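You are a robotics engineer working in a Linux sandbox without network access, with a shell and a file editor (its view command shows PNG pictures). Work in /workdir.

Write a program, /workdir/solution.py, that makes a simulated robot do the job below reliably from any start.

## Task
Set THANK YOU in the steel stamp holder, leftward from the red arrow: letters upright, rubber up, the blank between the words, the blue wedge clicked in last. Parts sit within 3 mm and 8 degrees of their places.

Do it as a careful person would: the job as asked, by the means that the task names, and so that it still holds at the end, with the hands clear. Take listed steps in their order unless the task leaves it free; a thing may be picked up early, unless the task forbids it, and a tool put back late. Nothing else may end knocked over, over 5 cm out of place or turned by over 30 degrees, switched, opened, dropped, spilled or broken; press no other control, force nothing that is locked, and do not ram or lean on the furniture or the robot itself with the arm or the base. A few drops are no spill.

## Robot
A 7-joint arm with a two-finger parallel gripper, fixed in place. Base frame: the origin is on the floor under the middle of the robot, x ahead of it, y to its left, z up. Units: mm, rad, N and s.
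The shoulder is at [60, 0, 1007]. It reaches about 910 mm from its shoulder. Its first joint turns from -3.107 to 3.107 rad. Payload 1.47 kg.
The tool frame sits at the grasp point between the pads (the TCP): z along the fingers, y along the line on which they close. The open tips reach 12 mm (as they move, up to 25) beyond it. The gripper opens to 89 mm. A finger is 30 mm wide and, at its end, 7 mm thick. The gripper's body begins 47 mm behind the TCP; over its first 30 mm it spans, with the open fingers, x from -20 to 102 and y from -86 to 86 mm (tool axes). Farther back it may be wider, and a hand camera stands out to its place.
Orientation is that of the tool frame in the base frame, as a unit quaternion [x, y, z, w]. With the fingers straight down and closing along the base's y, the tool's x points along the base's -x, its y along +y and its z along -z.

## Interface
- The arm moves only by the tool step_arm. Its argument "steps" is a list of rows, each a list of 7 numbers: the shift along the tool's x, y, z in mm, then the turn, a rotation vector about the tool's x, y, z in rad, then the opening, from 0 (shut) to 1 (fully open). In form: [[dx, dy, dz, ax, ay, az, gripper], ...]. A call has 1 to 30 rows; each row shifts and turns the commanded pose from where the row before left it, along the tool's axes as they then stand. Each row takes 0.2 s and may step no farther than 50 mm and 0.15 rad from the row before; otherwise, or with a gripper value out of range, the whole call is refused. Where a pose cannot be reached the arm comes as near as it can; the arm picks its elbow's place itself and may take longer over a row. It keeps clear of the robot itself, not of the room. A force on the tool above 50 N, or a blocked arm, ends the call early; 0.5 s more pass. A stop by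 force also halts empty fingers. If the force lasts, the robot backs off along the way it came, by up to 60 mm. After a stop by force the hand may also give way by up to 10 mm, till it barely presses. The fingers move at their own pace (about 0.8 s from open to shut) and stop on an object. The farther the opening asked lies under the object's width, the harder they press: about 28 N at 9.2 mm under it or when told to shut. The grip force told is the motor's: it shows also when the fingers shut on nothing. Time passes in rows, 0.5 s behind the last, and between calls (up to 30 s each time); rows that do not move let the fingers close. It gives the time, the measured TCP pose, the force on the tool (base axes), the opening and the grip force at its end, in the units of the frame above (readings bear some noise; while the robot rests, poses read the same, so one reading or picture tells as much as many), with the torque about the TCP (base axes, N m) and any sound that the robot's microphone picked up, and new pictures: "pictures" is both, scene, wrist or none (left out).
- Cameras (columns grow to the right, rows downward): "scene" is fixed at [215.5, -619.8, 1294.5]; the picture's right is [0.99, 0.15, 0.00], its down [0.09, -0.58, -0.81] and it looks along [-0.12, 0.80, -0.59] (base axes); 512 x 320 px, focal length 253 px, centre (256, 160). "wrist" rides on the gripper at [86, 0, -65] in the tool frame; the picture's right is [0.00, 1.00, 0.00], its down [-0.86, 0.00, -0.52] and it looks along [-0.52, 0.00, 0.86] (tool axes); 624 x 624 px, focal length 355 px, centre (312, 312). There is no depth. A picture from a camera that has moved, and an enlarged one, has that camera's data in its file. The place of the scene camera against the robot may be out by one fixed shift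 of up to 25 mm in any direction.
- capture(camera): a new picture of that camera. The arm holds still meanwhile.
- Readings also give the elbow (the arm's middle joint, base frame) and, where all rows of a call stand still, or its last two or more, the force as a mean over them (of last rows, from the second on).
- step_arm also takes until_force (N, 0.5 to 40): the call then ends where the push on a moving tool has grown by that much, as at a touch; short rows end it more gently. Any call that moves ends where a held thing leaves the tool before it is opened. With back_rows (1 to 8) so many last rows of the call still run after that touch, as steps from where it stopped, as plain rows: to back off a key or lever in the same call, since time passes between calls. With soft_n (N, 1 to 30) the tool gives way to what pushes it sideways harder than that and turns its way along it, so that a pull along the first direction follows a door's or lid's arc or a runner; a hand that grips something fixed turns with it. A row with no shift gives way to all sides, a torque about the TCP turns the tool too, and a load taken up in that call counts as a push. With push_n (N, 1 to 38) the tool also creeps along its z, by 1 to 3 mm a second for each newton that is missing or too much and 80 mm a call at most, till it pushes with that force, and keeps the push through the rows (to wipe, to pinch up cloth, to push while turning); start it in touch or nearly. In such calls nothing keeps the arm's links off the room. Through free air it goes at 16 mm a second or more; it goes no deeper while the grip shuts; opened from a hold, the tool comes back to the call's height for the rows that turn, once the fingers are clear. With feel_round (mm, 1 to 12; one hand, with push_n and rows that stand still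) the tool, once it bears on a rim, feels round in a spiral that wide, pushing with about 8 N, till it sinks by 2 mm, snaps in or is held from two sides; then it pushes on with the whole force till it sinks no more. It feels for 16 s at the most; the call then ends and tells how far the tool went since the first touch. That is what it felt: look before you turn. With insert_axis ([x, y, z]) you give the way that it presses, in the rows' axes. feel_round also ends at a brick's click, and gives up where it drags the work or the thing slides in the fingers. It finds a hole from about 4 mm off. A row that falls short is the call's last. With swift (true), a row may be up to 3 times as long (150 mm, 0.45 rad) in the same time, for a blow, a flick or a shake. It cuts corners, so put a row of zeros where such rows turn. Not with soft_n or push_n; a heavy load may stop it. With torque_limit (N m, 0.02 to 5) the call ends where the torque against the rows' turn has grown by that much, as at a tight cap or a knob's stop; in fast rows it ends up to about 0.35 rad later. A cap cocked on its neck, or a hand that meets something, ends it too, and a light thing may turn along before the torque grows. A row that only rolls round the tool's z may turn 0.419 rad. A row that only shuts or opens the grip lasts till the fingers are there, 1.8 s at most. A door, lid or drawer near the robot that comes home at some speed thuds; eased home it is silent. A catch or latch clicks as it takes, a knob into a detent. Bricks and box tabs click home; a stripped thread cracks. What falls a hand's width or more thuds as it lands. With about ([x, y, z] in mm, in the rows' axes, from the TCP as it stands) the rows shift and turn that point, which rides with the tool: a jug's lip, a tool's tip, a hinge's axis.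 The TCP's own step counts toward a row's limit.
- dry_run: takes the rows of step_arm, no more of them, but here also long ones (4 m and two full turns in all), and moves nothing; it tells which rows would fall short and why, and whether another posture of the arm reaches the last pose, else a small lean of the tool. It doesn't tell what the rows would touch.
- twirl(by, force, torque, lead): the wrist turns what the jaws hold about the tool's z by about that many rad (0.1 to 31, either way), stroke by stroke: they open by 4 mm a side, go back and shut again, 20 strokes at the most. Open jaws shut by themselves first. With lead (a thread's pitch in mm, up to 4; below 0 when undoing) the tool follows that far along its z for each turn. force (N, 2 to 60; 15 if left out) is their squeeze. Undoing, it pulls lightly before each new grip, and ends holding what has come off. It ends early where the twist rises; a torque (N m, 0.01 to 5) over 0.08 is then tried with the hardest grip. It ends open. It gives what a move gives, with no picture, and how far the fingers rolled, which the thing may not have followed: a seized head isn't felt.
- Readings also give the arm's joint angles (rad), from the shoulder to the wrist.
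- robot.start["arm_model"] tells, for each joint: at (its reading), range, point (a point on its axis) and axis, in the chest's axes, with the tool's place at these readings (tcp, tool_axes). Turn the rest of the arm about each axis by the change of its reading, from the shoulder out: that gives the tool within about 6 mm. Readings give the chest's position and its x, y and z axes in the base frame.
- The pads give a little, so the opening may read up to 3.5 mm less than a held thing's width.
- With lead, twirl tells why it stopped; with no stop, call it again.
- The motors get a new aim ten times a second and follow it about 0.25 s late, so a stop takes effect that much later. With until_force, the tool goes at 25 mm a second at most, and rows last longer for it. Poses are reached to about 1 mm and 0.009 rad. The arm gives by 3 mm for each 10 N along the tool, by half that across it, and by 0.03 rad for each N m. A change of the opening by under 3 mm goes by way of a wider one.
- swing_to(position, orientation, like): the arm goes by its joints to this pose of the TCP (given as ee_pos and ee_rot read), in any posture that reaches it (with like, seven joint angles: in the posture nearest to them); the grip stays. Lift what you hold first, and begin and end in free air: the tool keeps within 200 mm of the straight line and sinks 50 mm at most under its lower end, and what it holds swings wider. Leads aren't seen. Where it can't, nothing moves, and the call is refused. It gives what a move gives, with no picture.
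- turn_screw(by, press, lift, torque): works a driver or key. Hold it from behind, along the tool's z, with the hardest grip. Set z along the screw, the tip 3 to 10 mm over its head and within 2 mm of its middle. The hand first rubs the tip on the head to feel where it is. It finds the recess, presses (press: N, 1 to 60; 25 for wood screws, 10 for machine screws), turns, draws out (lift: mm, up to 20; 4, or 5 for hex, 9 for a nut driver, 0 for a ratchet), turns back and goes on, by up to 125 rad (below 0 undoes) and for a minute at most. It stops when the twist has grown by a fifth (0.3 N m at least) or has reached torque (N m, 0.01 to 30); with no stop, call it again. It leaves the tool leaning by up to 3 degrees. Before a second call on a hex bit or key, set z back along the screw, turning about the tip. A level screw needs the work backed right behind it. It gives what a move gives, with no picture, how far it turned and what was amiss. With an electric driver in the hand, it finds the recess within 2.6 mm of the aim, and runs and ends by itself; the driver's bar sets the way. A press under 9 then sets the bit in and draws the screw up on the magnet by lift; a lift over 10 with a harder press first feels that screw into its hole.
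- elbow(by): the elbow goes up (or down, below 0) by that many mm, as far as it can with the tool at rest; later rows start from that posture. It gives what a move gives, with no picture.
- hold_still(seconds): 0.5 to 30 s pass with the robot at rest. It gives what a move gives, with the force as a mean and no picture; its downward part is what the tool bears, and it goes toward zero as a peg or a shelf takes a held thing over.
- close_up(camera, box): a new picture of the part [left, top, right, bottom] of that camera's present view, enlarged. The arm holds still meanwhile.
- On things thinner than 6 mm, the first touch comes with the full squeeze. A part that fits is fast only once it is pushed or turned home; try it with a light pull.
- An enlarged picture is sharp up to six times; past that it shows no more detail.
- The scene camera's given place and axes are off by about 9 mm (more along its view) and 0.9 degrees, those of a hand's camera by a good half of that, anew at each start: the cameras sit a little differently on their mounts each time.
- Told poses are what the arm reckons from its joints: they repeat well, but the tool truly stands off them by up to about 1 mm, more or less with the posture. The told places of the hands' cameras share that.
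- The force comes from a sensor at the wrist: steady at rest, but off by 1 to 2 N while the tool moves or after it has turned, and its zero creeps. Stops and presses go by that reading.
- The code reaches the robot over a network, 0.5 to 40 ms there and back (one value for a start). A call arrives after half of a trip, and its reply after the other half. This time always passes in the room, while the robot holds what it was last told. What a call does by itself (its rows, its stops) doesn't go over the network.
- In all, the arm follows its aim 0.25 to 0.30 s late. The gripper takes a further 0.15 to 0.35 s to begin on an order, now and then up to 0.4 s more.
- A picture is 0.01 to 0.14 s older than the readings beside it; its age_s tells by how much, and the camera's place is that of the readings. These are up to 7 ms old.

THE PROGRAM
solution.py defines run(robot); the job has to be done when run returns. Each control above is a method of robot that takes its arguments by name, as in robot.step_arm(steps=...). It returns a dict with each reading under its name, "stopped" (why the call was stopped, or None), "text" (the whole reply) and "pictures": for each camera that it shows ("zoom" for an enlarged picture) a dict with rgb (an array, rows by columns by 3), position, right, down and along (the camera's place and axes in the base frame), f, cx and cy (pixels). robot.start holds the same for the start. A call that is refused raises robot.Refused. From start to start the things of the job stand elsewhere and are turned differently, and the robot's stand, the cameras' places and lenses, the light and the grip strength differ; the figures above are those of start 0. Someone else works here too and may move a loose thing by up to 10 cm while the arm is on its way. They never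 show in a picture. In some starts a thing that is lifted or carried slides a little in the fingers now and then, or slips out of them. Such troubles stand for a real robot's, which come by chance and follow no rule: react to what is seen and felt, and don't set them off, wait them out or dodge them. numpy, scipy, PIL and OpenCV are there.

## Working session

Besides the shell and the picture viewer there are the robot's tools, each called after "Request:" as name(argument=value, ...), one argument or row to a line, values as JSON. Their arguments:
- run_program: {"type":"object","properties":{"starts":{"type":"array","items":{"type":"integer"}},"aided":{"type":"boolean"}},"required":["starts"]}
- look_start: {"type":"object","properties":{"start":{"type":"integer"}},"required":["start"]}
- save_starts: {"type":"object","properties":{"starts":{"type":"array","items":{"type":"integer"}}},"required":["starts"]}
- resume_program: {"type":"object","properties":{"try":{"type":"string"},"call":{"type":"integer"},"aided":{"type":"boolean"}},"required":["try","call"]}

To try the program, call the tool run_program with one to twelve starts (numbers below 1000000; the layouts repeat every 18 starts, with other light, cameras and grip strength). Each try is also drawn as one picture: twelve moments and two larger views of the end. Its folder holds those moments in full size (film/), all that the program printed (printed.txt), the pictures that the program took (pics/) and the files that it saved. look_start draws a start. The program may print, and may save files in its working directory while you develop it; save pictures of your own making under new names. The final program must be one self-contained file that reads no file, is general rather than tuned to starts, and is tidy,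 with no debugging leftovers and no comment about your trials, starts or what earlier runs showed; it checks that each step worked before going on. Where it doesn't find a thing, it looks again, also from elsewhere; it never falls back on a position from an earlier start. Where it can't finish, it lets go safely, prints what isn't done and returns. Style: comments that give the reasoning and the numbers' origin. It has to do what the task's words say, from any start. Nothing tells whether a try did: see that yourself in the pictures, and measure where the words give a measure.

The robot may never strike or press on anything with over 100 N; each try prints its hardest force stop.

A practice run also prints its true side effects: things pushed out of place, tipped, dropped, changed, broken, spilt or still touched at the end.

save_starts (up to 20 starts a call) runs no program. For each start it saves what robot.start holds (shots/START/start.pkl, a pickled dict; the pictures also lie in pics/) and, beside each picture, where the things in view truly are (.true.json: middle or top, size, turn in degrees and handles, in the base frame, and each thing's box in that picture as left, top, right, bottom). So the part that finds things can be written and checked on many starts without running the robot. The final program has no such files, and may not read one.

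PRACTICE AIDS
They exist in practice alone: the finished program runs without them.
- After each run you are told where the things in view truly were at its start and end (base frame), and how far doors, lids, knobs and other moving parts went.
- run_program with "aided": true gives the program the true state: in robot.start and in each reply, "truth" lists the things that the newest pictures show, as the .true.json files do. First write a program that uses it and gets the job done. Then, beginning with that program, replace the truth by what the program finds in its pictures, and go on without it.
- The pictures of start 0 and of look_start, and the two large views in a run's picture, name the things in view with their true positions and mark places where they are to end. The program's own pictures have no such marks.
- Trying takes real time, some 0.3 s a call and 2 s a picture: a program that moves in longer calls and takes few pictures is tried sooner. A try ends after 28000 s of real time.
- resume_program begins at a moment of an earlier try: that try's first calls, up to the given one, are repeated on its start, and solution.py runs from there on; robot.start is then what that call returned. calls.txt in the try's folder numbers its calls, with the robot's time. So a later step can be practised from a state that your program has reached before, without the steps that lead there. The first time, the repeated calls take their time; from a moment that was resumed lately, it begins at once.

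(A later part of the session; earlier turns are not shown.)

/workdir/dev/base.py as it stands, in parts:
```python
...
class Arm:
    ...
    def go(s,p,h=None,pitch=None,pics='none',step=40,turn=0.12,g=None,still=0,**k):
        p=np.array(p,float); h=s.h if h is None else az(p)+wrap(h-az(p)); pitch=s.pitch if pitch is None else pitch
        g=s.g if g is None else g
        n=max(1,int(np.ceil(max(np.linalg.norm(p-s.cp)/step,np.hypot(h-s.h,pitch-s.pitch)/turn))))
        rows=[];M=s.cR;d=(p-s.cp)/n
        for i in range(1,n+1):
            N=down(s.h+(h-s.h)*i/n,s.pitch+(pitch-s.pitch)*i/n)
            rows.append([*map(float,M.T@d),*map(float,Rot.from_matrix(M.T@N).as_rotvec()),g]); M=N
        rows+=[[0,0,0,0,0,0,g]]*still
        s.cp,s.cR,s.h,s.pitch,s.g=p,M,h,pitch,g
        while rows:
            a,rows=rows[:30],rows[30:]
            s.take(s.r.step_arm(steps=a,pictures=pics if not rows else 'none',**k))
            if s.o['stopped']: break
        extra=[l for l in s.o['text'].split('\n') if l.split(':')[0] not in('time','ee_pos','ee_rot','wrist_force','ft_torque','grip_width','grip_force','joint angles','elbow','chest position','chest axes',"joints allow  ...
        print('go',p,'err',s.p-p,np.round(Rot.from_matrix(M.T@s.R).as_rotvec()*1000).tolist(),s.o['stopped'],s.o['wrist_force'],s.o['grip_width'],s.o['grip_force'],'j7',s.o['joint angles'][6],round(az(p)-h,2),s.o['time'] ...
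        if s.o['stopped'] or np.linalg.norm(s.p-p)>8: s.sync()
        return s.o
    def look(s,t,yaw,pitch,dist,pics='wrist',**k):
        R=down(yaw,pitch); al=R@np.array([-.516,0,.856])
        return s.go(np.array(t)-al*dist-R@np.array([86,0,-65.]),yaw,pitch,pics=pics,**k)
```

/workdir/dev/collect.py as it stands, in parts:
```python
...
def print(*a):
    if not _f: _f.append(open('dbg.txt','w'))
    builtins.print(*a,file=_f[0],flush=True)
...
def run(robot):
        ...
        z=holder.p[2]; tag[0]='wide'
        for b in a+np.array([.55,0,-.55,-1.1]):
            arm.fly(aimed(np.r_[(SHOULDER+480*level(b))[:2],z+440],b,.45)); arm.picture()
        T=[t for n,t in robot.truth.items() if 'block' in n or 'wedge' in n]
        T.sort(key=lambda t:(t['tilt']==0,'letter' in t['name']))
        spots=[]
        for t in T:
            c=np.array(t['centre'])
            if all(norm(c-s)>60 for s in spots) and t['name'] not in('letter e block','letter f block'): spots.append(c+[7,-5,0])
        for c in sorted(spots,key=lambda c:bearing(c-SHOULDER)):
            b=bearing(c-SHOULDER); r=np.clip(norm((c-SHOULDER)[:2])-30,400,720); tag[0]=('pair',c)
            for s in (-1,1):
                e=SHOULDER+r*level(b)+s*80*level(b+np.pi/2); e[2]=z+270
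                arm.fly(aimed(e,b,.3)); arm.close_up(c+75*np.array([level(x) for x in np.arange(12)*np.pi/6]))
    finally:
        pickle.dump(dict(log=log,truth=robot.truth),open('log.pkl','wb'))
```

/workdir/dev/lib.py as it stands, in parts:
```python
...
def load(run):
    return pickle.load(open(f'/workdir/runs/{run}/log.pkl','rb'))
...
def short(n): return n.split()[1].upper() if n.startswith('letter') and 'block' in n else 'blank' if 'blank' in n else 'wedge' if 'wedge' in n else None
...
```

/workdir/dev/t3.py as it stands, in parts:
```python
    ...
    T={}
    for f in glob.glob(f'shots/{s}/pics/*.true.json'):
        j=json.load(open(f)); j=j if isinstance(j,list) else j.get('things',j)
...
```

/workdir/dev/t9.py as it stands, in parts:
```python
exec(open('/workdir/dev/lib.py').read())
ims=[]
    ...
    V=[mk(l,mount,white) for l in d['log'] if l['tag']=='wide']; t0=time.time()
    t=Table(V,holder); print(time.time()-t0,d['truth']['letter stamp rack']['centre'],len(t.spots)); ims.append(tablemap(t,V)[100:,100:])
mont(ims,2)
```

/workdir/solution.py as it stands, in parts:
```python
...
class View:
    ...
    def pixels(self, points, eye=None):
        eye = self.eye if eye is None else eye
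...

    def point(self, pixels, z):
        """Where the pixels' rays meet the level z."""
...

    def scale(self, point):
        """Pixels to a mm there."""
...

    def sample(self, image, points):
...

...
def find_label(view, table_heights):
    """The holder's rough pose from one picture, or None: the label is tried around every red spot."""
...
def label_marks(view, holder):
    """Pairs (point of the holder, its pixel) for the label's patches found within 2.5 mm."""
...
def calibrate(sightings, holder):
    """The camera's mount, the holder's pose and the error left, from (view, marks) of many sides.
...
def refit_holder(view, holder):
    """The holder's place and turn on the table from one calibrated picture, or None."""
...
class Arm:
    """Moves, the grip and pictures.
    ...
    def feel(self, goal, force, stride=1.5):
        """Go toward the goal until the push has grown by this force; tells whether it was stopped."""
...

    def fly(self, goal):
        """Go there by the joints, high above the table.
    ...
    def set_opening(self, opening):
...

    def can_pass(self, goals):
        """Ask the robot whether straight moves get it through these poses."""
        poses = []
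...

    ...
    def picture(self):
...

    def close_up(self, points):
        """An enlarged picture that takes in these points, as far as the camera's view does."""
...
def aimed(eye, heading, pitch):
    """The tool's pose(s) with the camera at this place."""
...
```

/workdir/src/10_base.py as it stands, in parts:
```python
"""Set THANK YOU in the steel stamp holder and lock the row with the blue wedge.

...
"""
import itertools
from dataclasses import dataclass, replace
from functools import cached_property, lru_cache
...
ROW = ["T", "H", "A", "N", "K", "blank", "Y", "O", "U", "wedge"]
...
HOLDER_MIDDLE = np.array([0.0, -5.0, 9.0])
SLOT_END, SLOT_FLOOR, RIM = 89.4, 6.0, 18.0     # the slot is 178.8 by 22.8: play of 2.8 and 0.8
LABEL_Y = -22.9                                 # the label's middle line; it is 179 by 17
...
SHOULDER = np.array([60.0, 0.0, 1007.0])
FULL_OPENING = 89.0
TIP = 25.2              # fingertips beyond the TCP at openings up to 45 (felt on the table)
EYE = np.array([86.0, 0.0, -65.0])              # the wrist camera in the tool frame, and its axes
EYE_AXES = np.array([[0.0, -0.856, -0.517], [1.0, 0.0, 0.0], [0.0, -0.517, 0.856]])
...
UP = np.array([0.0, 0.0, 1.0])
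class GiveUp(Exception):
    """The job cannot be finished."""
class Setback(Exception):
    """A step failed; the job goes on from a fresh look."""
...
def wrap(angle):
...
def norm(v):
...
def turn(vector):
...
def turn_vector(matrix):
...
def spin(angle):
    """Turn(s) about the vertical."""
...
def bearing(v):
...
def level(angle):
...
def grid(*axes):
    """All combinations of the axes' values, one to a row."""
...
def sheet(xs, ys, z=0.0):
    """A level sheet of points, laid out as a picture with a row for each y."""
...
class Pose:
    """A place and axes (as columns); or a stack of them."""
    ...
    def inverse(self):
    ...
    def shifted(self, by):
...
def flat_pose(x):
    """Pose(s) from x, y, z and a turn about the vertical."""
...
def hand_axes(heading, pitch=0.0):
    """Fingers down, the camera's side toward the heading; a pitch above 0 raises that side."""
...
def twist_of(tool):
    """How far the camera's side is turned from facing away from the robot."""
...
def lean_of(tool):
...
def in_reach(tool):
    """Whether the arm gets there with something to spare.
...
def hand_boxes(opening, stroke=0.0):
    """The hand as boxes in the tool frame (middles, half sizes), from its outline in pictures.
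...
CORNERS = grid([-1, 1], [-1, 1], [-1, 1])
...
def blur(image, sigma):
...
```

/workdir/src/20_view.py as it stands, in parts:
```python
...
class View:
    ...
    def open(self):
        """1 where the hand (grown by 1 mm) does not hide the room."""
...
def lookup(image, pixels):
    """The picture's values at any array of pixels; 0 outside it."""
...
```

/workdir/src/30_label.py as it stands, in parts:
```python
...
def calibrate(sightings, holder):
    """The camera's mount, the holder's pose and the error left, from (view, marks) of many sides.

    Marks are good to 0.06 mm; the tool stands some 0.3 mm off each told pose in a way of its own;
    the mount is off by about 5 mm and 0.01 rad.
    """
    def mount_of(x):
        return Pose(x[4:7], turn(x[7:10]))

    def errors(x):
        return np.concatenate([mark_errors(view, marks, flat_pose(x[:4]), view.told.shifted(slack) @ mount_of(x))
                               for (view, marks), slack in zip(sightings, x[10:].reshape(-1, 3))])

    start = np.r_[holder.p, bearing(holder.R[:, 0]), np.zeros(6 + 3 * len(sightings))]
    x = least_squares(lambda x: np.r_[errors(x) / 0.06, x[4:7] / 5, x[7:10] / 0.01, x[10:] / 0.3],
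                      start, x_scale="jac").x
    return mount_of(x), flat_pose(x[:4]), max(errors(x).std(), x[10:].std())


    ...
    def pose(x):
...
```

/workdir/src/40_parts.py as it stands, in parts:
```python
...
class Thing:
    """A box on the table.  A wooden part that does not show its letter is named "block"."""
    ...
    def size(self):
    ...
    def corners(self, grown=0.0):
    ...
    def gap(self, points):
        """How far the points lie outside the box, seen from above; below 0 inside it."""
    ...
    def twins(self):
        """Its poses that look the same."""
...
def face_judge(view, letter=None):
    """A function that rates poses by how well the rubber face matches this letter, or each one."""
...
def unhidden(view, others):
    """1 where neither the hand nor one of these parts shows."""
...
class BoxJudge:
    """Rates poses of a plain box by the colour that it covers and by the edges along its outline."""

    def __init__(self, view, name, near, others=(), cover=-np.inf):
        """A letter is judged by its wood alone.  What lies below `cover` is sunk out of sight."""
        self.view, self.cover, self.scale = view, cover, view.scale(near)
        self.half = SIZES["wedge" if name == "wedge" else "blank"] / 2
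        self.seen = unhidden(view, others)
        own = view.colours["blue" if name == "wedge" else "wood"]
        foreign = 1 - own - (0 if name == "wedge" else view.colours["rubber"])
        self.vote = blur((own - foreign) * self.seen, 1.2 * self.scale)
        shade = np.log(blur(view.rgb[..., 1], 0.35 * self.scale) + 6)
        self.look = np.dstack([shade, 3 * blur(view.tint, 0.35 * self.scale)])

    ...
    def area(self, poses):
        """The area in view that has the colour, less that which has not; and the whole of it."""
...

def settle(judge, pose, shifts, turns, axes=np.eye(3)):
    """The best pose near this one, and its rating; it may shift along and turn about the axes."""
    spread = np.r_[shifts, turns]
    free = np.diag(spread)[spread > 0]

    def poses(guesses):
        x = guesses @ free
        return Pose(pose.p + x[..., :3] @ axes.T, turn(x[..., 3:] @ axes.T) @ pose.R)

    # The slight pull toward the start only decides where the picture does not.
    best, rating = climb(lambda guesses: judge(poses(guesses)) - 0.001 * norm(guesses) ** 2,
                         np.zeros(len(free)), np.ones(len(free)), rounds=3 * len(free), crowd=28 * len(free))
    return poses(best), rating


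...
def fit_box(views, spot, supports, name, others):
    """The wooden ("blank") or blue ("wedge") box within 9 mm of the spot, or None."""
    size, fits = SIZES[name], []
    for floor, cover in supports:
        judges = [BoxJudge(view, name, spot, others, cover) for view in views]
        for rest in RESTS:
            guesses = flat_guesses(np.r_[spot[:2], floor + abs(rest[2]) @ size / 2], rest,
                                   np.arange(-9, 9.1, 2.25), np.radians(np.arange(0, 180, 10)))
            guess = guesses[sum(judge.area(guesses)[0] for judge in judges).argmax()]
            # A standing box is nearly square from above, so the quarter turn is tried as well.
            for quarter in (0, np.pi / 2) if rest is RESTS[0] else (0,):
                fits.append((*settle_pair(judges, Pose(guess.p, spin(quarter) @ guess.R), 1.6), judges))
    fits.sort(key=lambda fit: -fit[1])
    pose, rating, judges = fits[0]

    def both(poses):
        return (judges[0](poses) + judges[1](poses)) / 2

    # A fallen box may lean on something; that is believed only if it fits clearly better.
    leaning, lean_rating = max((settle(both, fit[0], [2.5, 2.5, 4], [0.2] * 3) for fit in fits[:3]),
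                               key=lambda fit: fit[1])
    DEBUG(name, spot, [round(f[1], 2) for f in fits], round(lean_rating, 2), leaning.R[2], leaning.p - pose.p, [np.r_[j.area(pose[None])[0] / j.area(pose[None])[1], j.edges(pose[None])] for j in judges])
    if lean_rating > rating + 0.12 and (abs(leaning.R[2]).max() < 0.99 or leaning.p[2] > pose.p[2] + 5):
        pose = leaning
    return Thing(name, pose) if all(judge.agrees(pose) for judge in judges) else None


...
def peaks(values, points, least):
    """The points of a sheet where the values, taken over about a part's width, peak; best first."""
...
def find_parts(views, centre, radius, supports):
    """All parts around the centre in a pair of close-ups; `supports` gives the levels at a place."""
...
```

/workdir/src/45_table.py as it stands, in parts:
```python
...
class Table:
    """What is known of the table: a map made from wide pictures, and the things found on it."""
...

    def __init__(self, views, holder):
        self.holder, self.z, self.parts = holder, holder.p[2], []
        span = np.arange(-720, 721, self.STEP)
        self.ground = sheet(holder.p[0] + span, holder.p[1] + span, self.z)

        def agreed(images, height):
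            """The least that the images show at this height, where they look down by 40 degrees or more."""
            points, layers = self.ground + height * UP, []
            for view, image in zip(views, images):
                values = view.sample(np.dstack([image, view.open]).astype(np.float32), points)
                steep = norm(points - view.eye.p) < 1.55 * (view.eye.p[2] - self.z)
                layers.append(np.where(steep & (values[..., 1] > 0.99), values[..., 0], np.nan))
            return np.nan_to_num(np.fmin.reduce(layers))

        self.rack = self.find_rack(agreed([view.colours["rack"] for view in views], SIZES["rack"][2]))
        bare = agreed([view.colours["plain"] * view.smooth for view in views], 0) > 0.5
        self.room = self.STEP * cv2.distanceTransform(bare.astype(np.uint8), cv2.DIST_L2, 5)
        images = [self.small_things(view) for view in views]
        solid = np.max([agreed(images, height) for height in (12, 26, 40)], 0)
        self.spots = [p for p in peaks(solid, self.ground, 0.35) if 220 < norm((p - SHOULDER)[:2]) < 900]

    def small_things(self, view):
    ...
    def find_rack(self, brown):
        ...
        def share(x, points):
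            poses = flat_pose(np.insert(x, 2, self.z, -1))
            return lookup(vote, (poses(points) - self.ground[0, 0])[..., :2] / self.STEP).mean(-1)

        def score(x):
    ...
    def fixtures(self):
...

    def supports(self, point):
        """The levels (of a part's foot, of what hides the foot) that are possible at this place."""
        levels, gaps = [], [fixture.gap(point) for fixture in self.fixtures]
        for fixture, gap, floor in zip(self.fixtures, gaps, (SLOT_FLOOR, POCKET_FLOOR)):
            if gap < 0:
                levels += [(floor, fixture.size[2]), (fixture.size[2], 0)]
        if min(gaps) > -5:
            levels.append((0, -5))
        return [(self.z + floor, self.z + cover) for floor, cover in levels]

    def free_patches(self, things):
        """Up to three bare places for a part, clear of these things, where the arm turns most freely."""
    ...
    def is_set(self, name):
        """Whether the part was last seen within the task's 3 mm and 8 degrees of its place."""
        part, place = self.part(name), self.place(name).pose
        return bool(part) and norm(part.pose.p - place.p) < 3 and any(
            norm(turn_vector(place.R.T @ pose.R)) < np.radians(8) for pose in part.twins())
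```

View /workdir/dev/a.png

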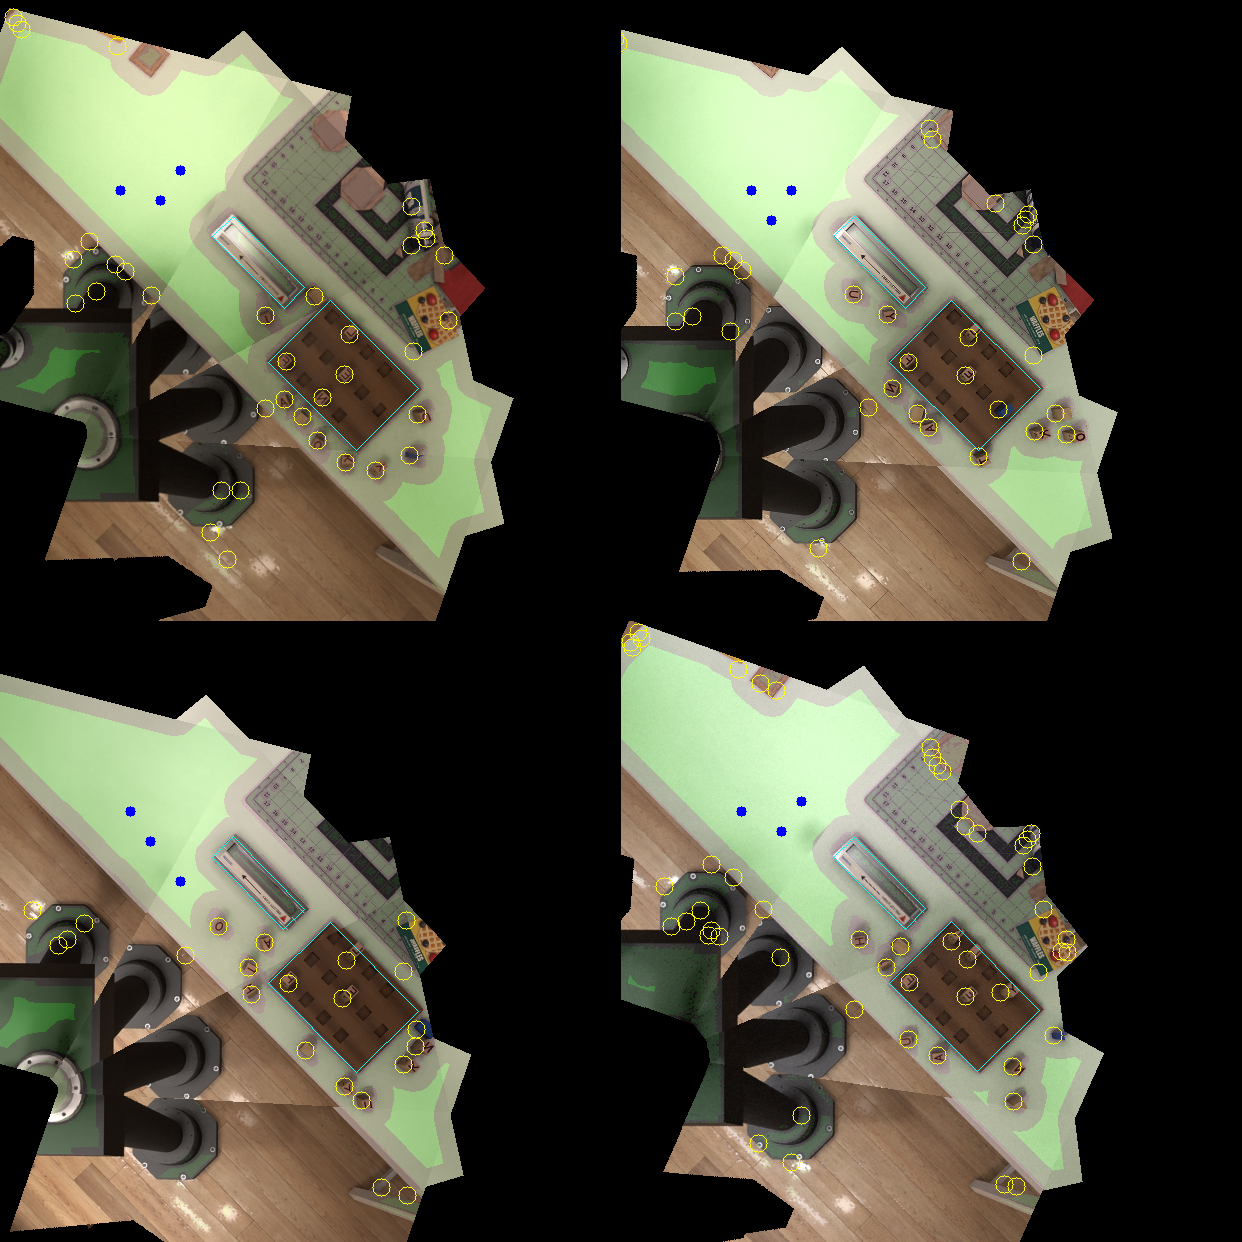

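```bash
cd /workdir && python3 - <<'EOF'
s=open('src/45_table.py').read()
s=s.replace('''    def __init__(self, views, holder):
        self.holder, self.z, self.parts = holder, holder.p[2], []
        span = np.arange(-720, 721, self.STEP)
        self.ground = sheet(holder.p[0] + span, holder.p[1] + span, self.z)

''','''    def __init__(self, holder):
        self.holder, self.z = holder, holder.p[2]
        self.rack, self.room, self.parts = None, None, []
        span = np.arange(-720, 721, self.STEP)
        self.ground = sheet(holder.p[0] + span, holder.p[1] + span, self.z)

    def chart(self, views):
        """Map the rack and the bare room, forget parts that are gone, and list spots worth a look."""
''')
s=s.replace('''        self.spots = [p for p in peaks(solid, self.ground, 0.35) if 220 < norm((p - SHOULDER)[:2]) < 900]
''','''        strength = blur(solid.astype(np.float32), 4.5 / self.STEP)
        self.parts = [part for part in self.parts if self.read(strength, part.pose.p) > 0.35]
        spots = [p for p in peaks(solid, self.ground, 0.35)
                 if 220 < norm((p - SHOULDER)[:2]) < 900 and all(part.gap(p) > 4 for part in self.parts)]
        return sorted(spots, key=lambda p: max(min(f.gap(p) for f in self.fixtures), 80) / 300 - self.read(strength, p))

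    def read(self, layer, points):
        return lookup(layer, (points - self.ground[0, 0])[..., :2] / self.STEP)
''')
s=s.replace('''            poses = flat_pose(np.insert(x, 2, self.z, -1))
            return lookup(vote, (poses(points) - self.ground[0, 0])[..., :2] / self.STEP).mean(-1)
''','''            return self.read(vote, flat_pose(np.insert(x, 2, self.z, -1))(points)).mean(-1)
''')
s=s.replace('''    def supports(self''','''    def follow_holder(self, pose):
        """Note the holder's new pose; what stands in it has gone along."""
        change, box = pose @ self.holder.inverse, self.fixtures[0]
        self.parts = [replace(part, pose=change @ part.pose) if box.gap(part.pose.p) < 0 else part
                      for part in self.parts]
        self.holder = pose

    def obstacles(self, part=None):
        return self.fixtures + [other for other in self.parts if other is not part]

    def supports(self''')
open('src/45_table.py','w').write(s)

s=open('src/30_label.py').read()
s=s.replace("x[4:7] / 5,","x[4:7] / 8,").replace("off by about 5 mm and","off by some 8 mm and")
open('src/30_label.py','w').write(s)
EOF
cat > src/50_plan.py <<'EOF'
# ---------------------------------------------------------------------------------- planning
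MARGIN = 1.5            # room to keep beyond the hand's boxes, which are 1 mm too large themselves


@dataclass(frozen=True, eq=False)
class Transfer:
    """One move of a part: the tool's pose as it takes the part, and where the part is to end."""
    part: Thing
    tool: Pose
    width: float
    opening: float
    goal: Pose
    final: bool


def clearance(tools, width, opening, things, table_z):
    """For each tool pose, the least room between the hand and anything else (separating axes)."""
    middles, halves = hand_boxes(opening, stroke=(opening - width) / 2 + 1)
    down = tools.R[:, 2]
    room = tools.p[:, 2] + (down @ middles.T - abs(down) @ halves.T).min(1) - table_z
    for thing in things:
        near = np.flatnonzero((room > 0) & (thing.gap(tools.p) < 160))
        box = tools[near].inverse @ thing.pose
        own = np.swapaxes(box.R, 1, 2)
        axes = np.concatenate([np.broadcast_to(np.eye(3), own.shape), own, *(np.cross(a, own) for a in np.eye(3))], 1)
        axes = axes / (norm(axes)[..., None] + 1e-6)
        gaps = (abs(axes @ box.p[..., None] - axes @ middles.T) - abs(axes) @ halves.T
                - (abs(axes @ box.R) @ thing.size / 2)[..., None])
        room[near] = np.minimum(room[near], gaps.max(1).min(1))
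    return room


def grasps(part, table):
    """All free ways to take the part, as (axis gripped, opening, tool poses, their merits)."""
    found, foot = [], part.corners()[:, 2].min()
    for axis in np.flatnonzero(abs(part.pose.R[2]) < 0.6):
        closing = part.pose.R[:, axis]
        # At this offset the part stands 3 mm proud of the 30 mm pads, to meet its neighbour first.
        offset = 18 - part.size[0] / 2
        side, pitch, shift, height = grid([-1, 1], np.radians([-35, -28, -14, 0, 14, 28, 40, 50, 56, 62]),
                                          offset * np.array([-1.4, -1, -0.5, 0, 0.5, 1, 1.4]),
                                          [2.5, 6, 11, 17, 20.5]).T
        heading = bearing(closing) + side * np.pi / 2
        roll = turn(np.arcsin(closing[2]) * level(bearing(closing) - np.pi / 2))
        axes = roll @ hand_axes(heading, pitch)
        rise = foot + height + 16 * abs(np.sin(pitch)) - part.pose.p[2]
        tips = part.pose.p + spin(heading)[..., 0] * shift[:, None] + np.outer(rise, roll[:, 2])
        tools = Pose(tips - TIP * axes[..., 2], axes)

        face = np.roll(grid([0], *[np.linspace(-0.46, 0.46, 12)] * 2), axis, 1) * part.size
        on_pad = (tools.inverse @ part.pose)(face)
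        hold = ((abs(on_pad[..., 0]) < 15) & (on_pad[..., 2] < TIP)).mean(1) * part.size.prod() / part.size[axis]
        usable = (hold > 105) & in_reach(tools)
        tools, merit = tools[usable], (np.minimum(hold, 240) / 60 - 3 * abs(pitch))[usable]
        for play in (12, 6):
            room = clearance(tools, part.size[axis], part.size[axis] + play, table.obstacles(part), table.z)
            free = room > MARGIN
            if free.any():
                found.append((axis, part.size[axis] + play, tools[free],
                              (merit + 0.4 * np.minimum(room, play / 2))[free]))
    return found


def transfers(part, ways, goals, table, final=False):
    """For each goal that some grasp serves, the best such move; best first."""
    things, rated = table.obstacles(part), []
    if final:
        things = row_obstacles(part.name, table, part)
    for goal in goals:
        options = []
        for axis, opening, tools, merit in ways:
            ends = goal @ part.pose.inverse @ tools
            # Only a grip across the slot centres the part as finely as the slot's play asks.
            fit = in_reach(ends) & (abs(ends.R[:, 2, 1]) < 0.05)
            fit &= (lean_of(ends) < 0.3) & (axis == 1) if final else lean_of(ends) < 1.1
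            fit[fit] = clearance(ends[fit], part.size[axis], part.size[axis] + 10, things, table.z) > MARGIN
            if fit.any():
                worth = np.where(fit, merit - 0.3 * abs(twist_of(ends)), -np.inf)
                options.append((worth.max(), Transfer(part, tools[worth.argmax()], part.size[axis], opening, goal, final)))
        rated += sorted(options, key=lambda option: -option[0])[:1]
    return [move for _, move in sorted(rated, key=lambda option: -option[0])]


def row_obstacles(name, table, part=None):
    """What the hand must miss at this part's place; the parts before it will be pushed up tight."""
    before = ROW[:ROW.index(name)]
    return [thing for thing in table.obstacles(part) if thing.name not in before] + [table.place(n) for n in before]


def uprightness(part, pose=None):
    """1 for standing, 0 for lying, -1 for upside down."""
    up = (pose or part.pose).R[2, 2]
    return round(abs(up) if part.name in ("blank", "wedge") else up)


def resting_poses(part, patch):
    rests = [np.eye(3)] + [turn(np.pi / 2 * normal) for normal in NORMALS if not normal[2]] + [turn([np.pi, 0, 0])]
    if part.name in ("blank", "wedge"):
        rests = [rest for rest in rests]
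    return [Pose(patch + abs(rest[2]) @ part.size / 2 * UP, spin(yaw) @ rest)
            for rest in rests for yaw in np.radians(np.arange(0, 360, 30))]


def advance(part, table):
    """Moves that get the part into its place or, if it is down, nearer to standing."""
    ways = grasps(part, table)
    if uprightness(part) == 1:
        if part.name in ROW:
            yield from transfers(part, ways, table.place(part.name).twins(), table, final=True)
        return
    for patch in table.free_patches(table.obstacles(part)):
        goals = [pose for pose in resting_poses(part, patch) if uprightness(part, pose) > uprightness(part)]
        yield from transfers(part, ways, goals, table)


def clear_away(part, table):
    """Moves that set the part down on a free patch, no less upright than it is."""
    ways = grasps(part, table)
    for patch in table.free_patches(table.obstacles()):
        goals = [pose for pose in resting_poses(part, patch) if uprightness(part, pose) >= uprightness(part)]
        yield from transfers(part, ways, goals, table)


def next_transfers(part, table):
    """Moves to try in turn: ahead; else to a patch from which it goes ahead; else a neighbour away."""
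    yield from advance(part, table)
    without = copy.copy(table)
    without.parts = [other for other in table.parts if other is not part]
    for move in clear_away(part, table):
        if any(advance(replace(part, pose=move.goal), without)):
            yield move
    for other in sorted(without.parts, key=lambda other: (table.is_set(other.name), norm(other.pose.p - part.pose.p))):
        if other.name in ROW + ["block"] and norm(other.pose.p - part.pose.p) < 70:
            yield from clear_away(other, table)


EOF
python3 - <<'EOF'
s=open('/workdir/src/50_plan.py').read()
s=s.replace('''    if part.name in ("blank", "wedge"):
        rests = [rest for rest in rests]
''','')
open('/workdir/src/50_plan.py','w').write(s)
s=open('/workdir/src/10_base.py').read()
s=s.replace("import itertools","import copy\nimport itertools")
open('/workdir/src/10_base.py','w').write(s)
s=open('/workdir/src/45_table.py').read()
s=s.replace('''        part, place = self.part(name), self.place(name).pose
        return bool(part) and norm(''','''        part = self.part(name)
        if not part or name not in ROW:
            return False
        place = self.place(name).pose
        return norm(''')
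open('/workdir/src/45_table.py','w').write(s)
EOF
cat > dev/t10.py <<'EOF'
exec(open('/workdir/dev/lib.py').read())
import json
def world(s):
    T={}
    for f in glob.glob(f'shots/{s}/pics/*.true.json'):
        j=json.load(open(f)); j=j if isinstance(j,list) else j.get('things',j)
        for t in j: T[t['name']]=t
    R=spin(-np.pi/4)
    if 'steel stamp holder' in T: h=np.array(T['steel stamp holder']['centre'])
    elif 'letter stamp rack' in T: h=np.array(T['letter stamp rack']['centre'])+[-170,226,2]
    elif 'letter e block' in T: h=np.array(T['letter e block']['centre'])+[-170,226,-16]
    elif 'letter f block' in T: h=np.array(T['letter f block']['centre'])+[-58,202,-16]
    else: return None
    t=Table(Pose(h-R@HOLDER_MIDDLE,R)); t.rack=Thing('rack',Pose(h+[170,-226,-2],R))
    uv=t.holder.inverse(t.ground); t.room=np.minimum(uv[...,1]+185,np.maximum(80-uv[...,1],-130-uv[...,0]))
    for n,x in T.items():
        if short(n):
            p=flat_pose([*x['centre'],np.radians(x['yaw'])]); name=short(n)
            if x['tilt']:
                ax={3:None,6:138,7:x['yaw'],8:x['yaw'],13:x['yaw']}[s] or x['yaw']
                p=Pose(p.p,spin(np.radians(ax))@RESTS[1]); 
            t.parts.append(Thing(name,p))
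    return t
if __name__=='__main__':
  for s in range(18):
    t=world(s); log=[]; t0=time.time()
    if not t: print(s,'no data'); continue
    for name in ROW:
        for k in range(6):
            m=next(next_transfers(t.part(name),t),None)
            if not m: log.append(name+' STUCK'); break
            e=m.goal@m.part.pose.inverse@m.tool
            if not m.final or lean_of(m.tool)>.1 or m.opening<m.width+10: log.append(f"{m.part.name}{'!' if m.final else '>'} p{np.degrees(np.arcsin(m.tool.R[2,0])):.0f}/{np.degrees(np.arcsin(e.R[2,0])):.0f} {m.width:.0f}/{m.opening:.0f}")
            t.parts=[replace(p,pose=m.goal) if p is m.part else p for p in t.parts]
            if m.final: break
    print(s,round(time.time()-t0,1),'; '.join(log))
EOF
python3 dev/t10.py
```

```text
0 0.4 
1 0.5 
2 0.5 
3 0.7 H> p-28/62 22/34; blank! p14/14 22/34; Y! p14/14 22/34; O> p14/14 18/30
4 0.7 T> p-28/-28 22/34; blank> p14/14 18/30
5 0.5 
6 0.6 N! p14/14 22/28; K! p-14/-14 22/34; wedge> p-28/62 22/34
7 0.9 H> p0/-0 22/34; H> p50/-40 22/34
8 0.7 T> p-28/62 22/28; wedge> p14/14 14/26
9 no data
10 0.5 
11 0.6 
12 0.5 A! p-14/-14 22/34
13 1.1 Y> p0/0 22/34; Y> p-28/62 22/34
14 0.5 
15 0.5 
16 0.5 wedge! p14/14 22/34
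17 0.5 Y! p0/0 22/28
```

```bash
cd /workdir && python3 - <<'EOF'
s=open('src/40_parts.py').read()
s=s.replace("def __init__(self, view, name, near, others=(), cover=-np.inf):","def __init__(self, view, name, near, seen, cover=-np.inf):")
s=s.replace('''        self.view, self.cover, self.scale = view, cover, view.scale(near)
''','''        self.view, self.seen, self.cover, self.scale = view, seen, cover, view.scale(near)
''').replace("        self.seen = unhidden(view, others)\n","")
s=s.replace("BoxJudge(view, name, spot, others, cover)","BoxJudge(view, name, spot, unhidden(view, others), cover)")
s=s.replace('''def settle(judge''','''def part_judge(view, part, seen, cover=-np.inf):
    """A function that rates poses of a known part, and one that tells how much of it has its colour."""
    box = BoxJudge(view, part.name, part.pose.p, seen, cover)
    lettered = len(part.name) == 1
    wood = Pose(-1.0 * lettered * UP, np.eye(3))
    face = face_judge(view, part.name) if lettered else lambda poses: 0

    def fill(pose):
        good, whole = box.area((pose @ wood)[None])
        return (good[0] + 20) / (whole[0] + 20)     # a part out of sight gets the benefit of the doubt

    return lambda poses: box(poses @ wood) + 0.5 * face(poses), fill


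def settle(judge''',1)
open('src/40_parts.py','w').write(s)
EOF
cat > src/70_job.py <<'EOF'
def above(tool, height):
    """The pose raised by this much, and drawn in toward the robot if it would leave its reach."""
    inward = -level(bearing(tool.p - SHOULDER))
    poses = [tool.shifted(height * UP + by * inward) for by in (0, 20, 40)]
    return next((pose for pose in poses if in_reach(pose)), poses[0])


# ---------------------------------------------------------------------------------- the job
CARRY = 62.0            # a carried part's foot clears the tallest thing about, a wedge on the holder
LOOK_RADIUS = 58.0      # what one pair of close-ups covers: all that an upright hand could touch


class Job:
    def __init__(self, robot):
        self.arm = Arm(robot)
        self.table = None
        self.held = None            # the part in the hand, with its pose in the tool frame
        self.just_seen = None       # the middle of the latest close-ups, while nothing was touched
        self.surveys = 0
        self.clicked = False

    # ------------------------------------------------------------------------------ looking
    def look_out(self, azimuth, out, z):
        """A wide picture straight down; the hand's pitch keeps the fingers out of its far half."""
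        self.arm.fly(aimed(np.r_[(SHOULDER + out * level(azimuth))[:2], z], azimuth, 0.62))
        return self.arm.picture()

    def find_holder(self):
        """Search all round for the label, at the height at which the hand began, and calibrate on it."""
        ahead, z = bearing(self.arm.tool.p - SHOULDER), self.arm.tool.p[2]
        for out, aside in itertools.product((500, 600, 440), (0, 0.7, 1.4, -0.7, -1.4)):
            view = self.look_out(ahead + aside, out, z + 120)
            rough = find_label(view, z - np.arange(170, 470, 10.0))
            holder = rough and self.calibrate_on(rough)
            if holder:
                return holder
        raise GiveUp("the holder was not found")

    def calibrate_on(self, holder):
        """Look at the label from many sides; None if the pictures disagree, as when it was moved."""
        azimuth = bearing(holder.p - SHOULDER)
        across = azimuth + wrap(2 * (bearing(holder.R[:, 1]) - azimuth)) / 2
        sightings = []
        for aside, pitch, slant in ((0, 0.45, 0.05), (0, 0, 0.4), (1.57, 0, 0.38), (1.57, 0.6, -0.25),
                                    (-1.2, 0.65, -0.3), (-1.57, 0, 0.38), (-1.57, -0.3, 0.65)):
            eye = holder([0, LABEL_Y, RIM]) + 270 * (np.cos(slant) * UP + np.sin(slant) * level(across + aside))
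            tool = aimed(eye, across + aside, pitch)
            if in_reach(tool):
                self.arm.fly(tool)
                view = self.arm.close_up(holder(grid([-115, 115], [LABEL_Y - 25, LABEL_Y + 25], [RIM])))
                seen = find_label(view, holder.p[2] + np.arange(-30, 31, 6.0))
                marks = label_marks(view, seen) if seen else []
                if len(marks) > 4:
                    sightings.append((view, marks))
        if len(sightings) < 4:
            return None
        mount, holder, error = calibrate(sightings, holder)
        DEBUG("CAL", len(sightings), mount.p, turn_vector(mount.R) * 1000, holder(HOLDER_MIDDLE), error)
        if error > 0.8:
            return None
        # Most of what lies beside the holder is bare table, which gives the camera's colour cast.
        beside = holder(grid(np.arange(-100, 101, 5), [-70, -50, 35, 50], [0]))
        colours = np.vstack([view.sample(view.rgb, beside) for view, _ in sightings])
        colours = colours[colours.min(1) > 30]
        self.arm.mount, self.arm.white = mount, np.median(colours / colours[:, 1:2], 0)
        return holder

    def sight_holder(self, view):
        """Update the holder's pose from the picture, wherever it is in it; tells whether it was seen."""
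        pose = refit_holder(view, self.table.holder)
        if not pose:
            rough = find_label(view, [self.table.z])
            if rough:
                middle = view.point(view.pixels(rough([0, LABEL_Y, RIM])), self.table.z + RIM)
                rough = rough.shifted(middle - rough([0, LABEL_Y, RIM]))
                pose = refit_holder(view, rough) or rough
        if pose:
            self.table.follow_holder(pose)
        return bool(pose)

    def survey(self):
        """Map the table afresh, each time from other places, and look closely at what is new on it."""
        table, out, aside = self.table, (480, 560, 440)[self.surveys % 3], (0, 0.2)[self.surveys % 2]
        self.surveys += 1
        azimuth = bearing(table.holder.p - SHOULDER) + aside
        views = [self.look_out(azimuth + step, out, table.z + 440) for step in (1.0, 0.5, 0, -0.5, -1.0)]
        any(self.sight_holder(view) for view in (views[2], views[3], views[1]))
        spots = table.chart(views)
        DEBUG("MAP", table, views, spots)
        for _ in range(20):
            # Once all is found, only what might be in the hand's way is still worth a look.
            wanted = [part for part in table.parts if part.name in ROW + ["block"] and not table.is_set(part.name)]
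            lost = sum(not table.part(name) for name in ROW) - sum(part.name == "block" for part in wanted)
            spots = [p for p in spots if lost > 0 or any(part.gap(p) < 130 for part in wanted)]
            if not spots:
                break
            group = np.array([p for p in spots if norm(p - spots[0]) < 80])
            centre = (group.min(0) + group.max(0) + spots[0]) / 3
            self.inspect(centre)
            spots = [p for p in spots[1:] if norm(p - centre) > LOOK_RADIUS - 8]

    def inspect(self, point):
        """Replace what is known around the point by what two close-ups, 170 mm apart, show there."""
        arm, table = self.arm, self.table
        centre = np.r_[point[:2], table.z]
        azimuth, out = bearing(centre - SHOULDER), norm((centre - SHOULDER)[:2])
        # Away from the holder and the rack the hand stays above bottles and the like.
        height = np.interp(min(fixture.gap(centre) for fixture in table.fixtures), [130, 230], [290, 430])
        middle = np.r_[(SHOULDER + np.clip(out - 50, 350, 720) * level(azimuth))[:2], table.z + height]
        eyes = [middle + side * 85 * level(azimuth + np.pi / 2) for side in (1, -1)]
        ring = centre + np.array([(LOOK_RADIUS + 18) * level(a) + z * UP for a, z in grid(np.arange(12) * np.pi / 6, [0, 38])])
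        views = []
        for eye in sorted(eyes, key=lambda eye: norm(eye - arm.tool.p)):
            arm.fly(above(aimed(eye, azimuth, np.interp(out, [330, 500, 850], [0.1, 0.33, 0.6])), 0))
            views.append(arm.close_up(ring))
        found = find_parts(views, centre, LOOK_RADIUS, table.supports)
        DEBUG("PAIR", views, centre, found, table)
        single = {part.name for part in found} - {"block", "blank"}
        table.parts = found + [old for old in table.parts if norm((old.pose.p - centre)[:2]) > LOOK_RADIUS - 8
                               and old.name not in single and all(new.gap(old.pose.p) > 2 for new in found)]
        self.just_seen = centre
        return views

    def inspect_row(self, name):
        """Look at the row around this part's place, and at the holder in the same pictures."""
        table = self.table
        views = self.inspect(table.place(name).pose.p)
        poses = [pose for pose in (refit_holder(view, table.holder) for view in views) if pose]
        if not poses:
            raise Setback("the holder is not where it was")
        table.holder = Pose(np.mean([pose.p for pose in poses], 0), poses[0].R)
        DEBUG("ROW", [(p.name, table.place(p.name).pose.inverse(p.pose.p)) for p in table.parts if p.name in ROW and table.fixtures[0].gap(p.pose.p) < 0])

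    def look_in_hand(self):
        """Measure how the part sits between the pads: it may have slid or tipped along them."""
        arm = self.arm
        part = replace(self.held, pose=arm.tool @ self.held.pose)
        view = arm.close_up(part.corners(9))
        judge, fill = part_judge(view, part, np.ones_like(view.open))
        fits = [settle(judge, part.pose, [reach, 0.4, reach], [0, reach / 20, 0], arm.tool.R) for reach in (1, 3, 6)]
        pose, rating = settle(judge, max(fits, key=lambda fit: fit[1])[0], [0.6, 0.2, 0.6], [0, 0.03, 0], arm.tool.R)
        DEBUG("HAND", view, replace(part, pose=pose), (pose.p - part.pose.p) @ arm.tool.R, np.degrees(turn_vector(pose.R @ part.pose.R.T) @ arm.tool.R), [round(f[1], 2) for f in fits], fill(pose))
        if fill(pose) < 0.3:
            raise Setback(f"{part.name} is not seen in the hand")
        self.held = replace(part, pose=arm.tool.inverse @ pose)

    # ------------------------------------------------------------------------------ handling
    def take(self, move):
        arm, part = self.arm, move.part
        self.just_seen = None
        arm.fly(above(move.tool, 130))
        arm.grip = move.opening / FULL_OPENING
        arm.move(move.tool.shifted(55 * UP))

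        # A last look, as the part may have been moved meanwhile.
        view = arm.close_up(part.corners(12))
        nearer = [other for other in self.table.parts
                  if norm(other.pose.p - view.eye.p) < norm(part.pose.p - view.eye.p)]
        cover = max(cover for _, cover in self.table.supports(part.pose.p))
        judge, fill = part_judge(view, part, unhidden(view, nearer), cover)
        pose, _ = settle(judge, part.pose, [1.5, 1.5, 0], [0, 0, 0.05])
        DEBUG("GLANCE", view, replace(part, pose=pose), (pose.p - part.pose.p) @ arm.tool.R, np.degrees(turn_vector(pose.R @ part.pose.R.T)), fill(pose), arm.opening)
        if fill(pose) < 0.3 or norm(pose.p - part.pose.p) > 5:
            raise Setback(f"{part.name} is not where it was")

        # This slanted look and the pair from above are about equally good.
        tool = move.tool.shifted((pose.p - part.pose.p) / 2)
        if arm.feel(tool, 5, stride=4):
            raise Setback(f"the hand met something on its way down to {part.name}")
        arm.set_opening(0)
        if abs(arm.opening - move.width) > 3.5:
            arm.set_opening(move.opening)
            raise Setback(f"the fingers did not shut on {part.name} as they should")
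        grip = arm.tool.inverse @ part.pose.shifted(tool.p - move.tool.p)
        self.held = replace(part, pose=Pose(grip.p * [1, 0, 1], move.tool.R.T @ part.pose.R))
        if arm.feel(tool.shifted(15 * UP), 7, stride=3):
            self.release()
            raise Setback(f"{part.name} did not come up freely")
        self.table.parts.remove(part)
        arm.move(tool.shifted(CARRY * UP), stride=20)

    def carry(self, goal):
        """Move the held part there, level; a leaning hand turns by way of the upright."""
        arm = self.arm
        route = [goal]
        if max(lean_of(arm.aim), lean_of(goal)) > 0.3:
            middle = (arm.aim.p + goal.p) / 2 + 15 * UP
            heading = bearing(middle - SHOULDER) + (twist_of(arm.aim) + twist_of(goal)) / 2
            route.insert(0, above(Pose(middle, hand_axes(heading)), 0))
        if arm.can_pass(route):
            for pose in route:
                arm.move(pose, stride=30)
        else:
            arm.move(above(arm.aim, 70))
            arm.fly(above(goal, 70))
            arm.move(goal)
        if arm.opening < 8:
            raise Setback(f"{self.held.name} has slipped out of the hand")

    def release(self):
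        self.held = None
        self.arm.set_opening(self.arm.opening + 10)

    def withdraw(self):
        """Rise straight out from among the parts, then on to where the arm may swing, and open."""
        arm = self.arm
        low = self.table.z + 110 - arm.tool.p[2]
        if low > 0:
            arm.move(arm.aim.shifted(low * UP), stride=12)
        arm.grip = 1.0
        arm.move(above(arm.aim, max(self.table.z + 180 - arm.tool.p[2], 0)))

    def set_down(self, wished=None):
        """Stand the held part on bare table: as wished if the grip allows, else as upright as it does."""
        arm, table = self.arm, self.table

        def end():
            goals = [pose for patch in table.free_patches(table.obstacles()) for pose in resting_poses(self.held, patch)]
            goals.sort(key=lambda pose: norm(turn_vector(pose.R @ self.held.pose.R.T @ arm.tool.R.T)) / 4
                       + norm(pose.p - arm.tool.p) / 1000 - uprightness(self.held, pose))
            for goal in filter(None, [wished, *goals]):
                tool = goal @ self.held.pose.inverse
                if (in_reach(tool) and lean_of(tool) < 1.2 and abs(tool.R[2, 1]) < 0.1
                        and clearance(tool[None], arm.opening, arm.opening + 10, table.obstacles(), table.z) > -1):
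                    return tool
            raise GiveUp(f"there is no room to set {self.held.name} down")

        self.carry(end().shifted(CARRY * UP))
        with suppress(Setback):     # it has to go down in any case
            self.look_in_hand()
        tool = end()
        if norm((tool.p - arm.tool.p)[:2]) > 10 or norm(turn_vector(tool.R.T @ arm.tool.R)) > 0.2:
            self.carry(tool.shifted(CARRY * UP))
        if not arm.feel(tool.shifted(6 * UP), 4, stride=4):
            arm.feel(tool.shifted(-5 * UP), 2.5, stride=0.6)
        part = replace(self.held, pose=arm.tool @ self.held.pose)
        DEBUG("DOWN", arm.tool.p - tool.p)
        self.release()
        table.parts.append(part)
        self.withdraw()
        self.inspect(part.pose.p)

    def line_up(self, move):
        """Look at the label and the held part from one pose, so that the camera's errors cancel.

        Returns the tool's pose that has the part at its place.
        """
        arm, table, name = self.arm, self.table, move.part.name
        way_round = table.place(name).pose.inverse @ move.goal

        def home():
            return table.place(name).pose @ way_round @ self.held.pose.inverse

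        for _ in range(2):
            # From 165 mm the picture has 125 mm of label beside the part; these stretches hold enough marks.
            x = np.clip(table.holder.inverse(table.place(name).pose.p)[0], -35, 30)
            tool = home()
            ray = tool.R @ EYE_AXES @ [0, -0.34, 0.94]
            self.carry(Pose(table.holder([x, LABEL_Y - 6, RIM]) - 165 * ray - tool.R @ EYE, tool.R))
            pose = refit_holder(arm.close_up(table.holder(grid([x - 70, x + 70], [-34, -12], [RIM]))), table.holder)
            if pose:
                DEBUG("LABEL", table.holder.inverse(pose.p), np.degrees(bearing(pose.R[:, 0])))
                table.follow_holder(pose)
                self.look_in_hand()
                return home()
            azimuth = bearing(table.holder.p - SHOULDER)
            self.carry(aimed(table.holder.p + 300 * UP + 30 * level(azimuth), azimuth, 0.2))
            if not self.sight_holder(arm.picture()):
                break
        raise Setback("the holder is not where it was")

    def insert(self, move):
        arm, table, name = self.arm, self.table, move.part.name
        home = self.line_up(move)
        room = clearance(home[None], move.width, move.width + 10, row_obstacles(name, table), table.z)
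        DEBUG("ROOM", room)
        if room <= 0 or lean_of(home) > 0.5:
            raise Setback(f"{name} sits too badly in the hand to go into the slot")

        def at(along, across, up):
            return home.shifted(table.holder.R @ [along, across, up])

        # A letter goes down 4 mm short of its neighbour.  The wedge passes the U at 3.3 mm and then
        # moves to the middle of its gap, 1.4 mm from either side.
        passing, entering = (-0.5, 1.3) if name == "wedge" else (-4, -4)
        depth = RIM - SLOT_FLOOR
        arm.move(at(passing, 0, 46), stride=20)
        if arm.feel(at(passing, 0, depth + 7), 4, stride=3):
            raise Setback(f"{name} met something above the slot")
        arm.sounds.clear()
        for across in (0, 0.6, -0.6, 1.2, -1.2, 1.8, -1.8):     # steps finer than the play of 0.8
            arm.move(at(entering, across, depth + 4), stride=2)
            arm.feel(at(entering, across, -4), 4, stride=0.8)
            DEBUG("ENTER", across, (arm.tool.p - home.p) @ table.holder.R, arm.reply["wrist_force"], arm.sounds)
            if arm.tool.p[2] - home.p[2] < depth - 4:
                break
        else:
            raise Setback(f"{name} did not find the slot")
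        if name == "wedge":
            self.press_wedge()
        else:
            # Lift it off the floor and push it up to the row, gently, as the holder stands loose.
            arm.move(arm.aim.shifted(1.5 * UP))
            arm.feel(arm.aim.shifted(8 * table.holder.R[:, 0]), 2.5, stride=0.5)
            DEBUG("SLIDE", (arm.tool.p - home.p) @ table.holder.R, arm.reply["wrist_force"])
        table.parts.append(replace(self.held, pose=arm.tool @ self.held.pose))
        self.release()
        self.withdraw()
        self.inspect_row(ROW[np.clip(ROW.index(name) - 1, 1, 7)])

    def press_wedge(self):
        arm = self.arm
        for force in (10, 20, 30):
            arm.feel(arm.aim.shifted(-14 * UP), force, stride=0.8)
            DEBUG("PRESS", force, arm.tool.p, arm.reply["wrist_force"], arm.sounds)
            if arm.sounds:
                break
        self.clicked = bool(arm.sounds)
        for _ in range(14):
            if arm.reply["wrist_force"][2] < -3:
                break
            arm.move(arm.aim.shifted(0.7 * UP))
            DEBUG("PULL", arm.tool.p, arm.reply["wrist_force"], arm.sounds)
        arm.feel(arm.aim.shifted(-14 * UP), 10, stride=0.8)
        DEBUG("PRESS", arm.tool.p, arm.reply["wrist_force"], arm.sounds)

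    def free_hand(self):
        """After a setback: set down what is still held, and get clear."""
        arm = self.arm
        if self.held and arm.opening > 8:
            foot = replace(self.held, pose=arm.tool @ self.held.pose).corners()[:, 2].min()
            arm.move(arm.aim.shifted(max(self.table.z + CARRY - foot, 0) * UP), stride=10)
            self.set_down()
        else:
            self.held = None
            self.withdraw()

    # ------------------------------------------------------------------------------ the whole
    def undone(self):
        return [name for name in ROW
                if not (self.table and self.table.is_set(name)) or name == "wedge" and not self.clicked]

    def step(self):
        """One move that brings the first part that is not yet set nearer to its place."""
        table, name = self.table, self.undone()[0]
        part = table.part(name) or table.part("block")
        if not part:
            raise Setback(f"{name} is not found")
        if self.just_seen is None or norm((part.pose.p - self.just_seen)[:2]) > 12:
            self.inspect(part.pose.p)
            return
        move = next(next_transfers(part, table), None)
        if not move:
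            raise Setback(f"there is no way to get hold of {name}")
        DEBUG("MOVE", move.part.name, move.final, move.width, move.opening, np.degrees(np.arcsin(move.tool.R[2, 0])), (move.tool.inverse @ move.part.pose).p, move.goal.p)
        self.take(move)
        if move.final:
            self.insert(move)
        else:
            self.set_down(move.goal)
        if self.undone() in ([], ["wedge"]):
            self.inspect_row(ROW[2])    # the row's first half has been out of sight for a while

    def work(self):
        self.table = Table(self.find_holder())
        upset = True
        # A smooth job takes 20 to 30 steps and one survey.
        for _ in range(120):
            try:
                if upset:
                    self.free_hand()
                    self.survey()
                    upset = False
                if not self.undone():
                    return
                self.step()
            except Setback as setback:
                print(f"Looking again: {setback}.")
                upset = True
                if self.surveys > 14:
                    break
        raise GiveUp("too many steps failed")


def run(robot):
    job = Job(robot)
    try:
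        job.work()
        print("THANK YOU is set and the wedge has clicked in.")
    except (GiveUp, Setback, robot.Refused) as reason:
        if job.table:
            with suppress(GiveUp, Setback, robot.Refused):
                job.free_hand()
        print(f"Not finished: {reason}.  Not set: {', '.join(job.undone())}.")
EOF
sed -i 's/^from dataclasses/from contextlib import suppress\nfrom dataclasses/' src/10_base.py
cat > dev/debug.py <<'EOF'


import pickle, time, builtins, traceback
np.set_printoptions(precision=2,suppress=True,linewidth=200,legacy='1.25')
_S=dict(f=None,n=0,calls=0,dump=[],truth={})
def _draw(v,things):
    im=np.ascontiguousarray(v.rgb.astype(np.uint8))
    for t in things:
        px=v.pixels(t.corners())
        for i,j in itertools.combinations(range(8),2):
            if (CORNERS[i]!=CORNERS[j]).sum()==1: cv2.line(im,tuple((px[i]*16).astype(int).tolist()),tuple((px[j]*16).astype(int).tolist()),(0,255,0) if CORNERS[i,2]+CORNERS[j,2]==2 else (0,255,255),1,cv2.LINE_AA,4)
        cv2.putText(im,t.name,tuple(px.max(0).astype(int).tolist()),0,.5,(255,255,0))
    return im
def _pk(x):
    if isinstance(x,View): return ('View',dict(rgb=cv2.imencode('.png',x.rgb.astype(np.uint8))[1],f=x.f,cx=x.middle[0]+.5,cy=x.middle[1]+.5,position=x.told.p,right=x.told.R[:,0],down=x.told.R[:,1],along=x.told.R[:,2]),_pk(x.tool),x.opening,_pk(x.told.inverse@x.eye),x.white)
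    if isinstance(x,Pose): return ('Pose',x.p,x.R)
    if isinstance(x,Thing): return ('Thing',x.name,_pk(x.pose))
    if isinstance(x,Table): return ('Table',_pk(x.holder),_pk(x.rack),_pk(x.parts))
    if isinstance(x,list): return [_pk(y) for y in x]
    return x
def _sh(x):
    if isinstance(x,(View,Table)): return ''
    if isinstance(x,Thing): return f'{x.name}{x.pose.p.round(1)}y{np.degrees(bearing(x.pose.R[:,0])):.0f}u{x.pose.R[2,2]:.2f}'
    if isinstance(x,(list,tuple)): return ' '.join(_sh(y) for y in x)
    if isinstance(x,float): return f'{x:.2f}'
    return str(x)
def DEBUG(*a):
    if not _S['f']: _S['f']=open('dbg.txt','w'); _S['d']=open('dump.pkl','wb')
    if a[0] in('PAIR','HAND','GLANCE','MAP','LABELV'):
        pickle.dump((_S['calls'],_pk(list(a))),_S['d']); _S['d'].flush()
        if a[0]=='MAP': a=('MAP',len(a[3]))
    builtins.print(f"[{_S['calls']}]",_sh(a),file=_S['f'],flush=True)
def print(*a): builtins.print(*a); DEBUG('PRINT',*a)
class Spy:
    def __init__(s,r): s.r=r; s.start=r.start; s.Refused=r.Refused
    def __getattr__(s,n):
        def f(**k):
            _S['calls']+=1
            try: o=getattr(s.r,n)(**k)
            except s.Refused as e: DEBUG('REFUSED',n,str(e)[:150]); raise
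            if o.get('stopped') and 'until_force' not in k: DEBUG('STOP',n,o['stopped'])
            elif o.get('stopped') and 'push' not in o['stopped'] and 'force' not in o['stopped']: DEBUG('STOP',n,o['stopped'])
            for l in o['text'].splitlines():
                if l.startswith('heard') or 'out of reach' in l or 'fall short' in l: DEBUG('TEXT',n,l[:200])
            for t in o.get('truth',[]):
                if 'block' in t['name'] or 'wedge' in t['name'] or 'stamp' in t['name']:
                    k=(t['centre'],t['yaw'],t['tilt'])
                    if _S['truth'].get(t['name'])!=k: DEBUG('   true',t['name'],k)
                    _S['truth'][t['name']]=k
            return o
        return f
_run=run
def run(robot):
    t=time.process_time()
    try: _run(Spy(robot))
    except Exception: DEBUG(traceback.format_exc()); raise
    finally: DEBUG('CPU',time.process_time()-t)
EOF
cat src/*.py dev/debug.py > solution.py; python3 -c "import solution"
```

```text
(no output)
```

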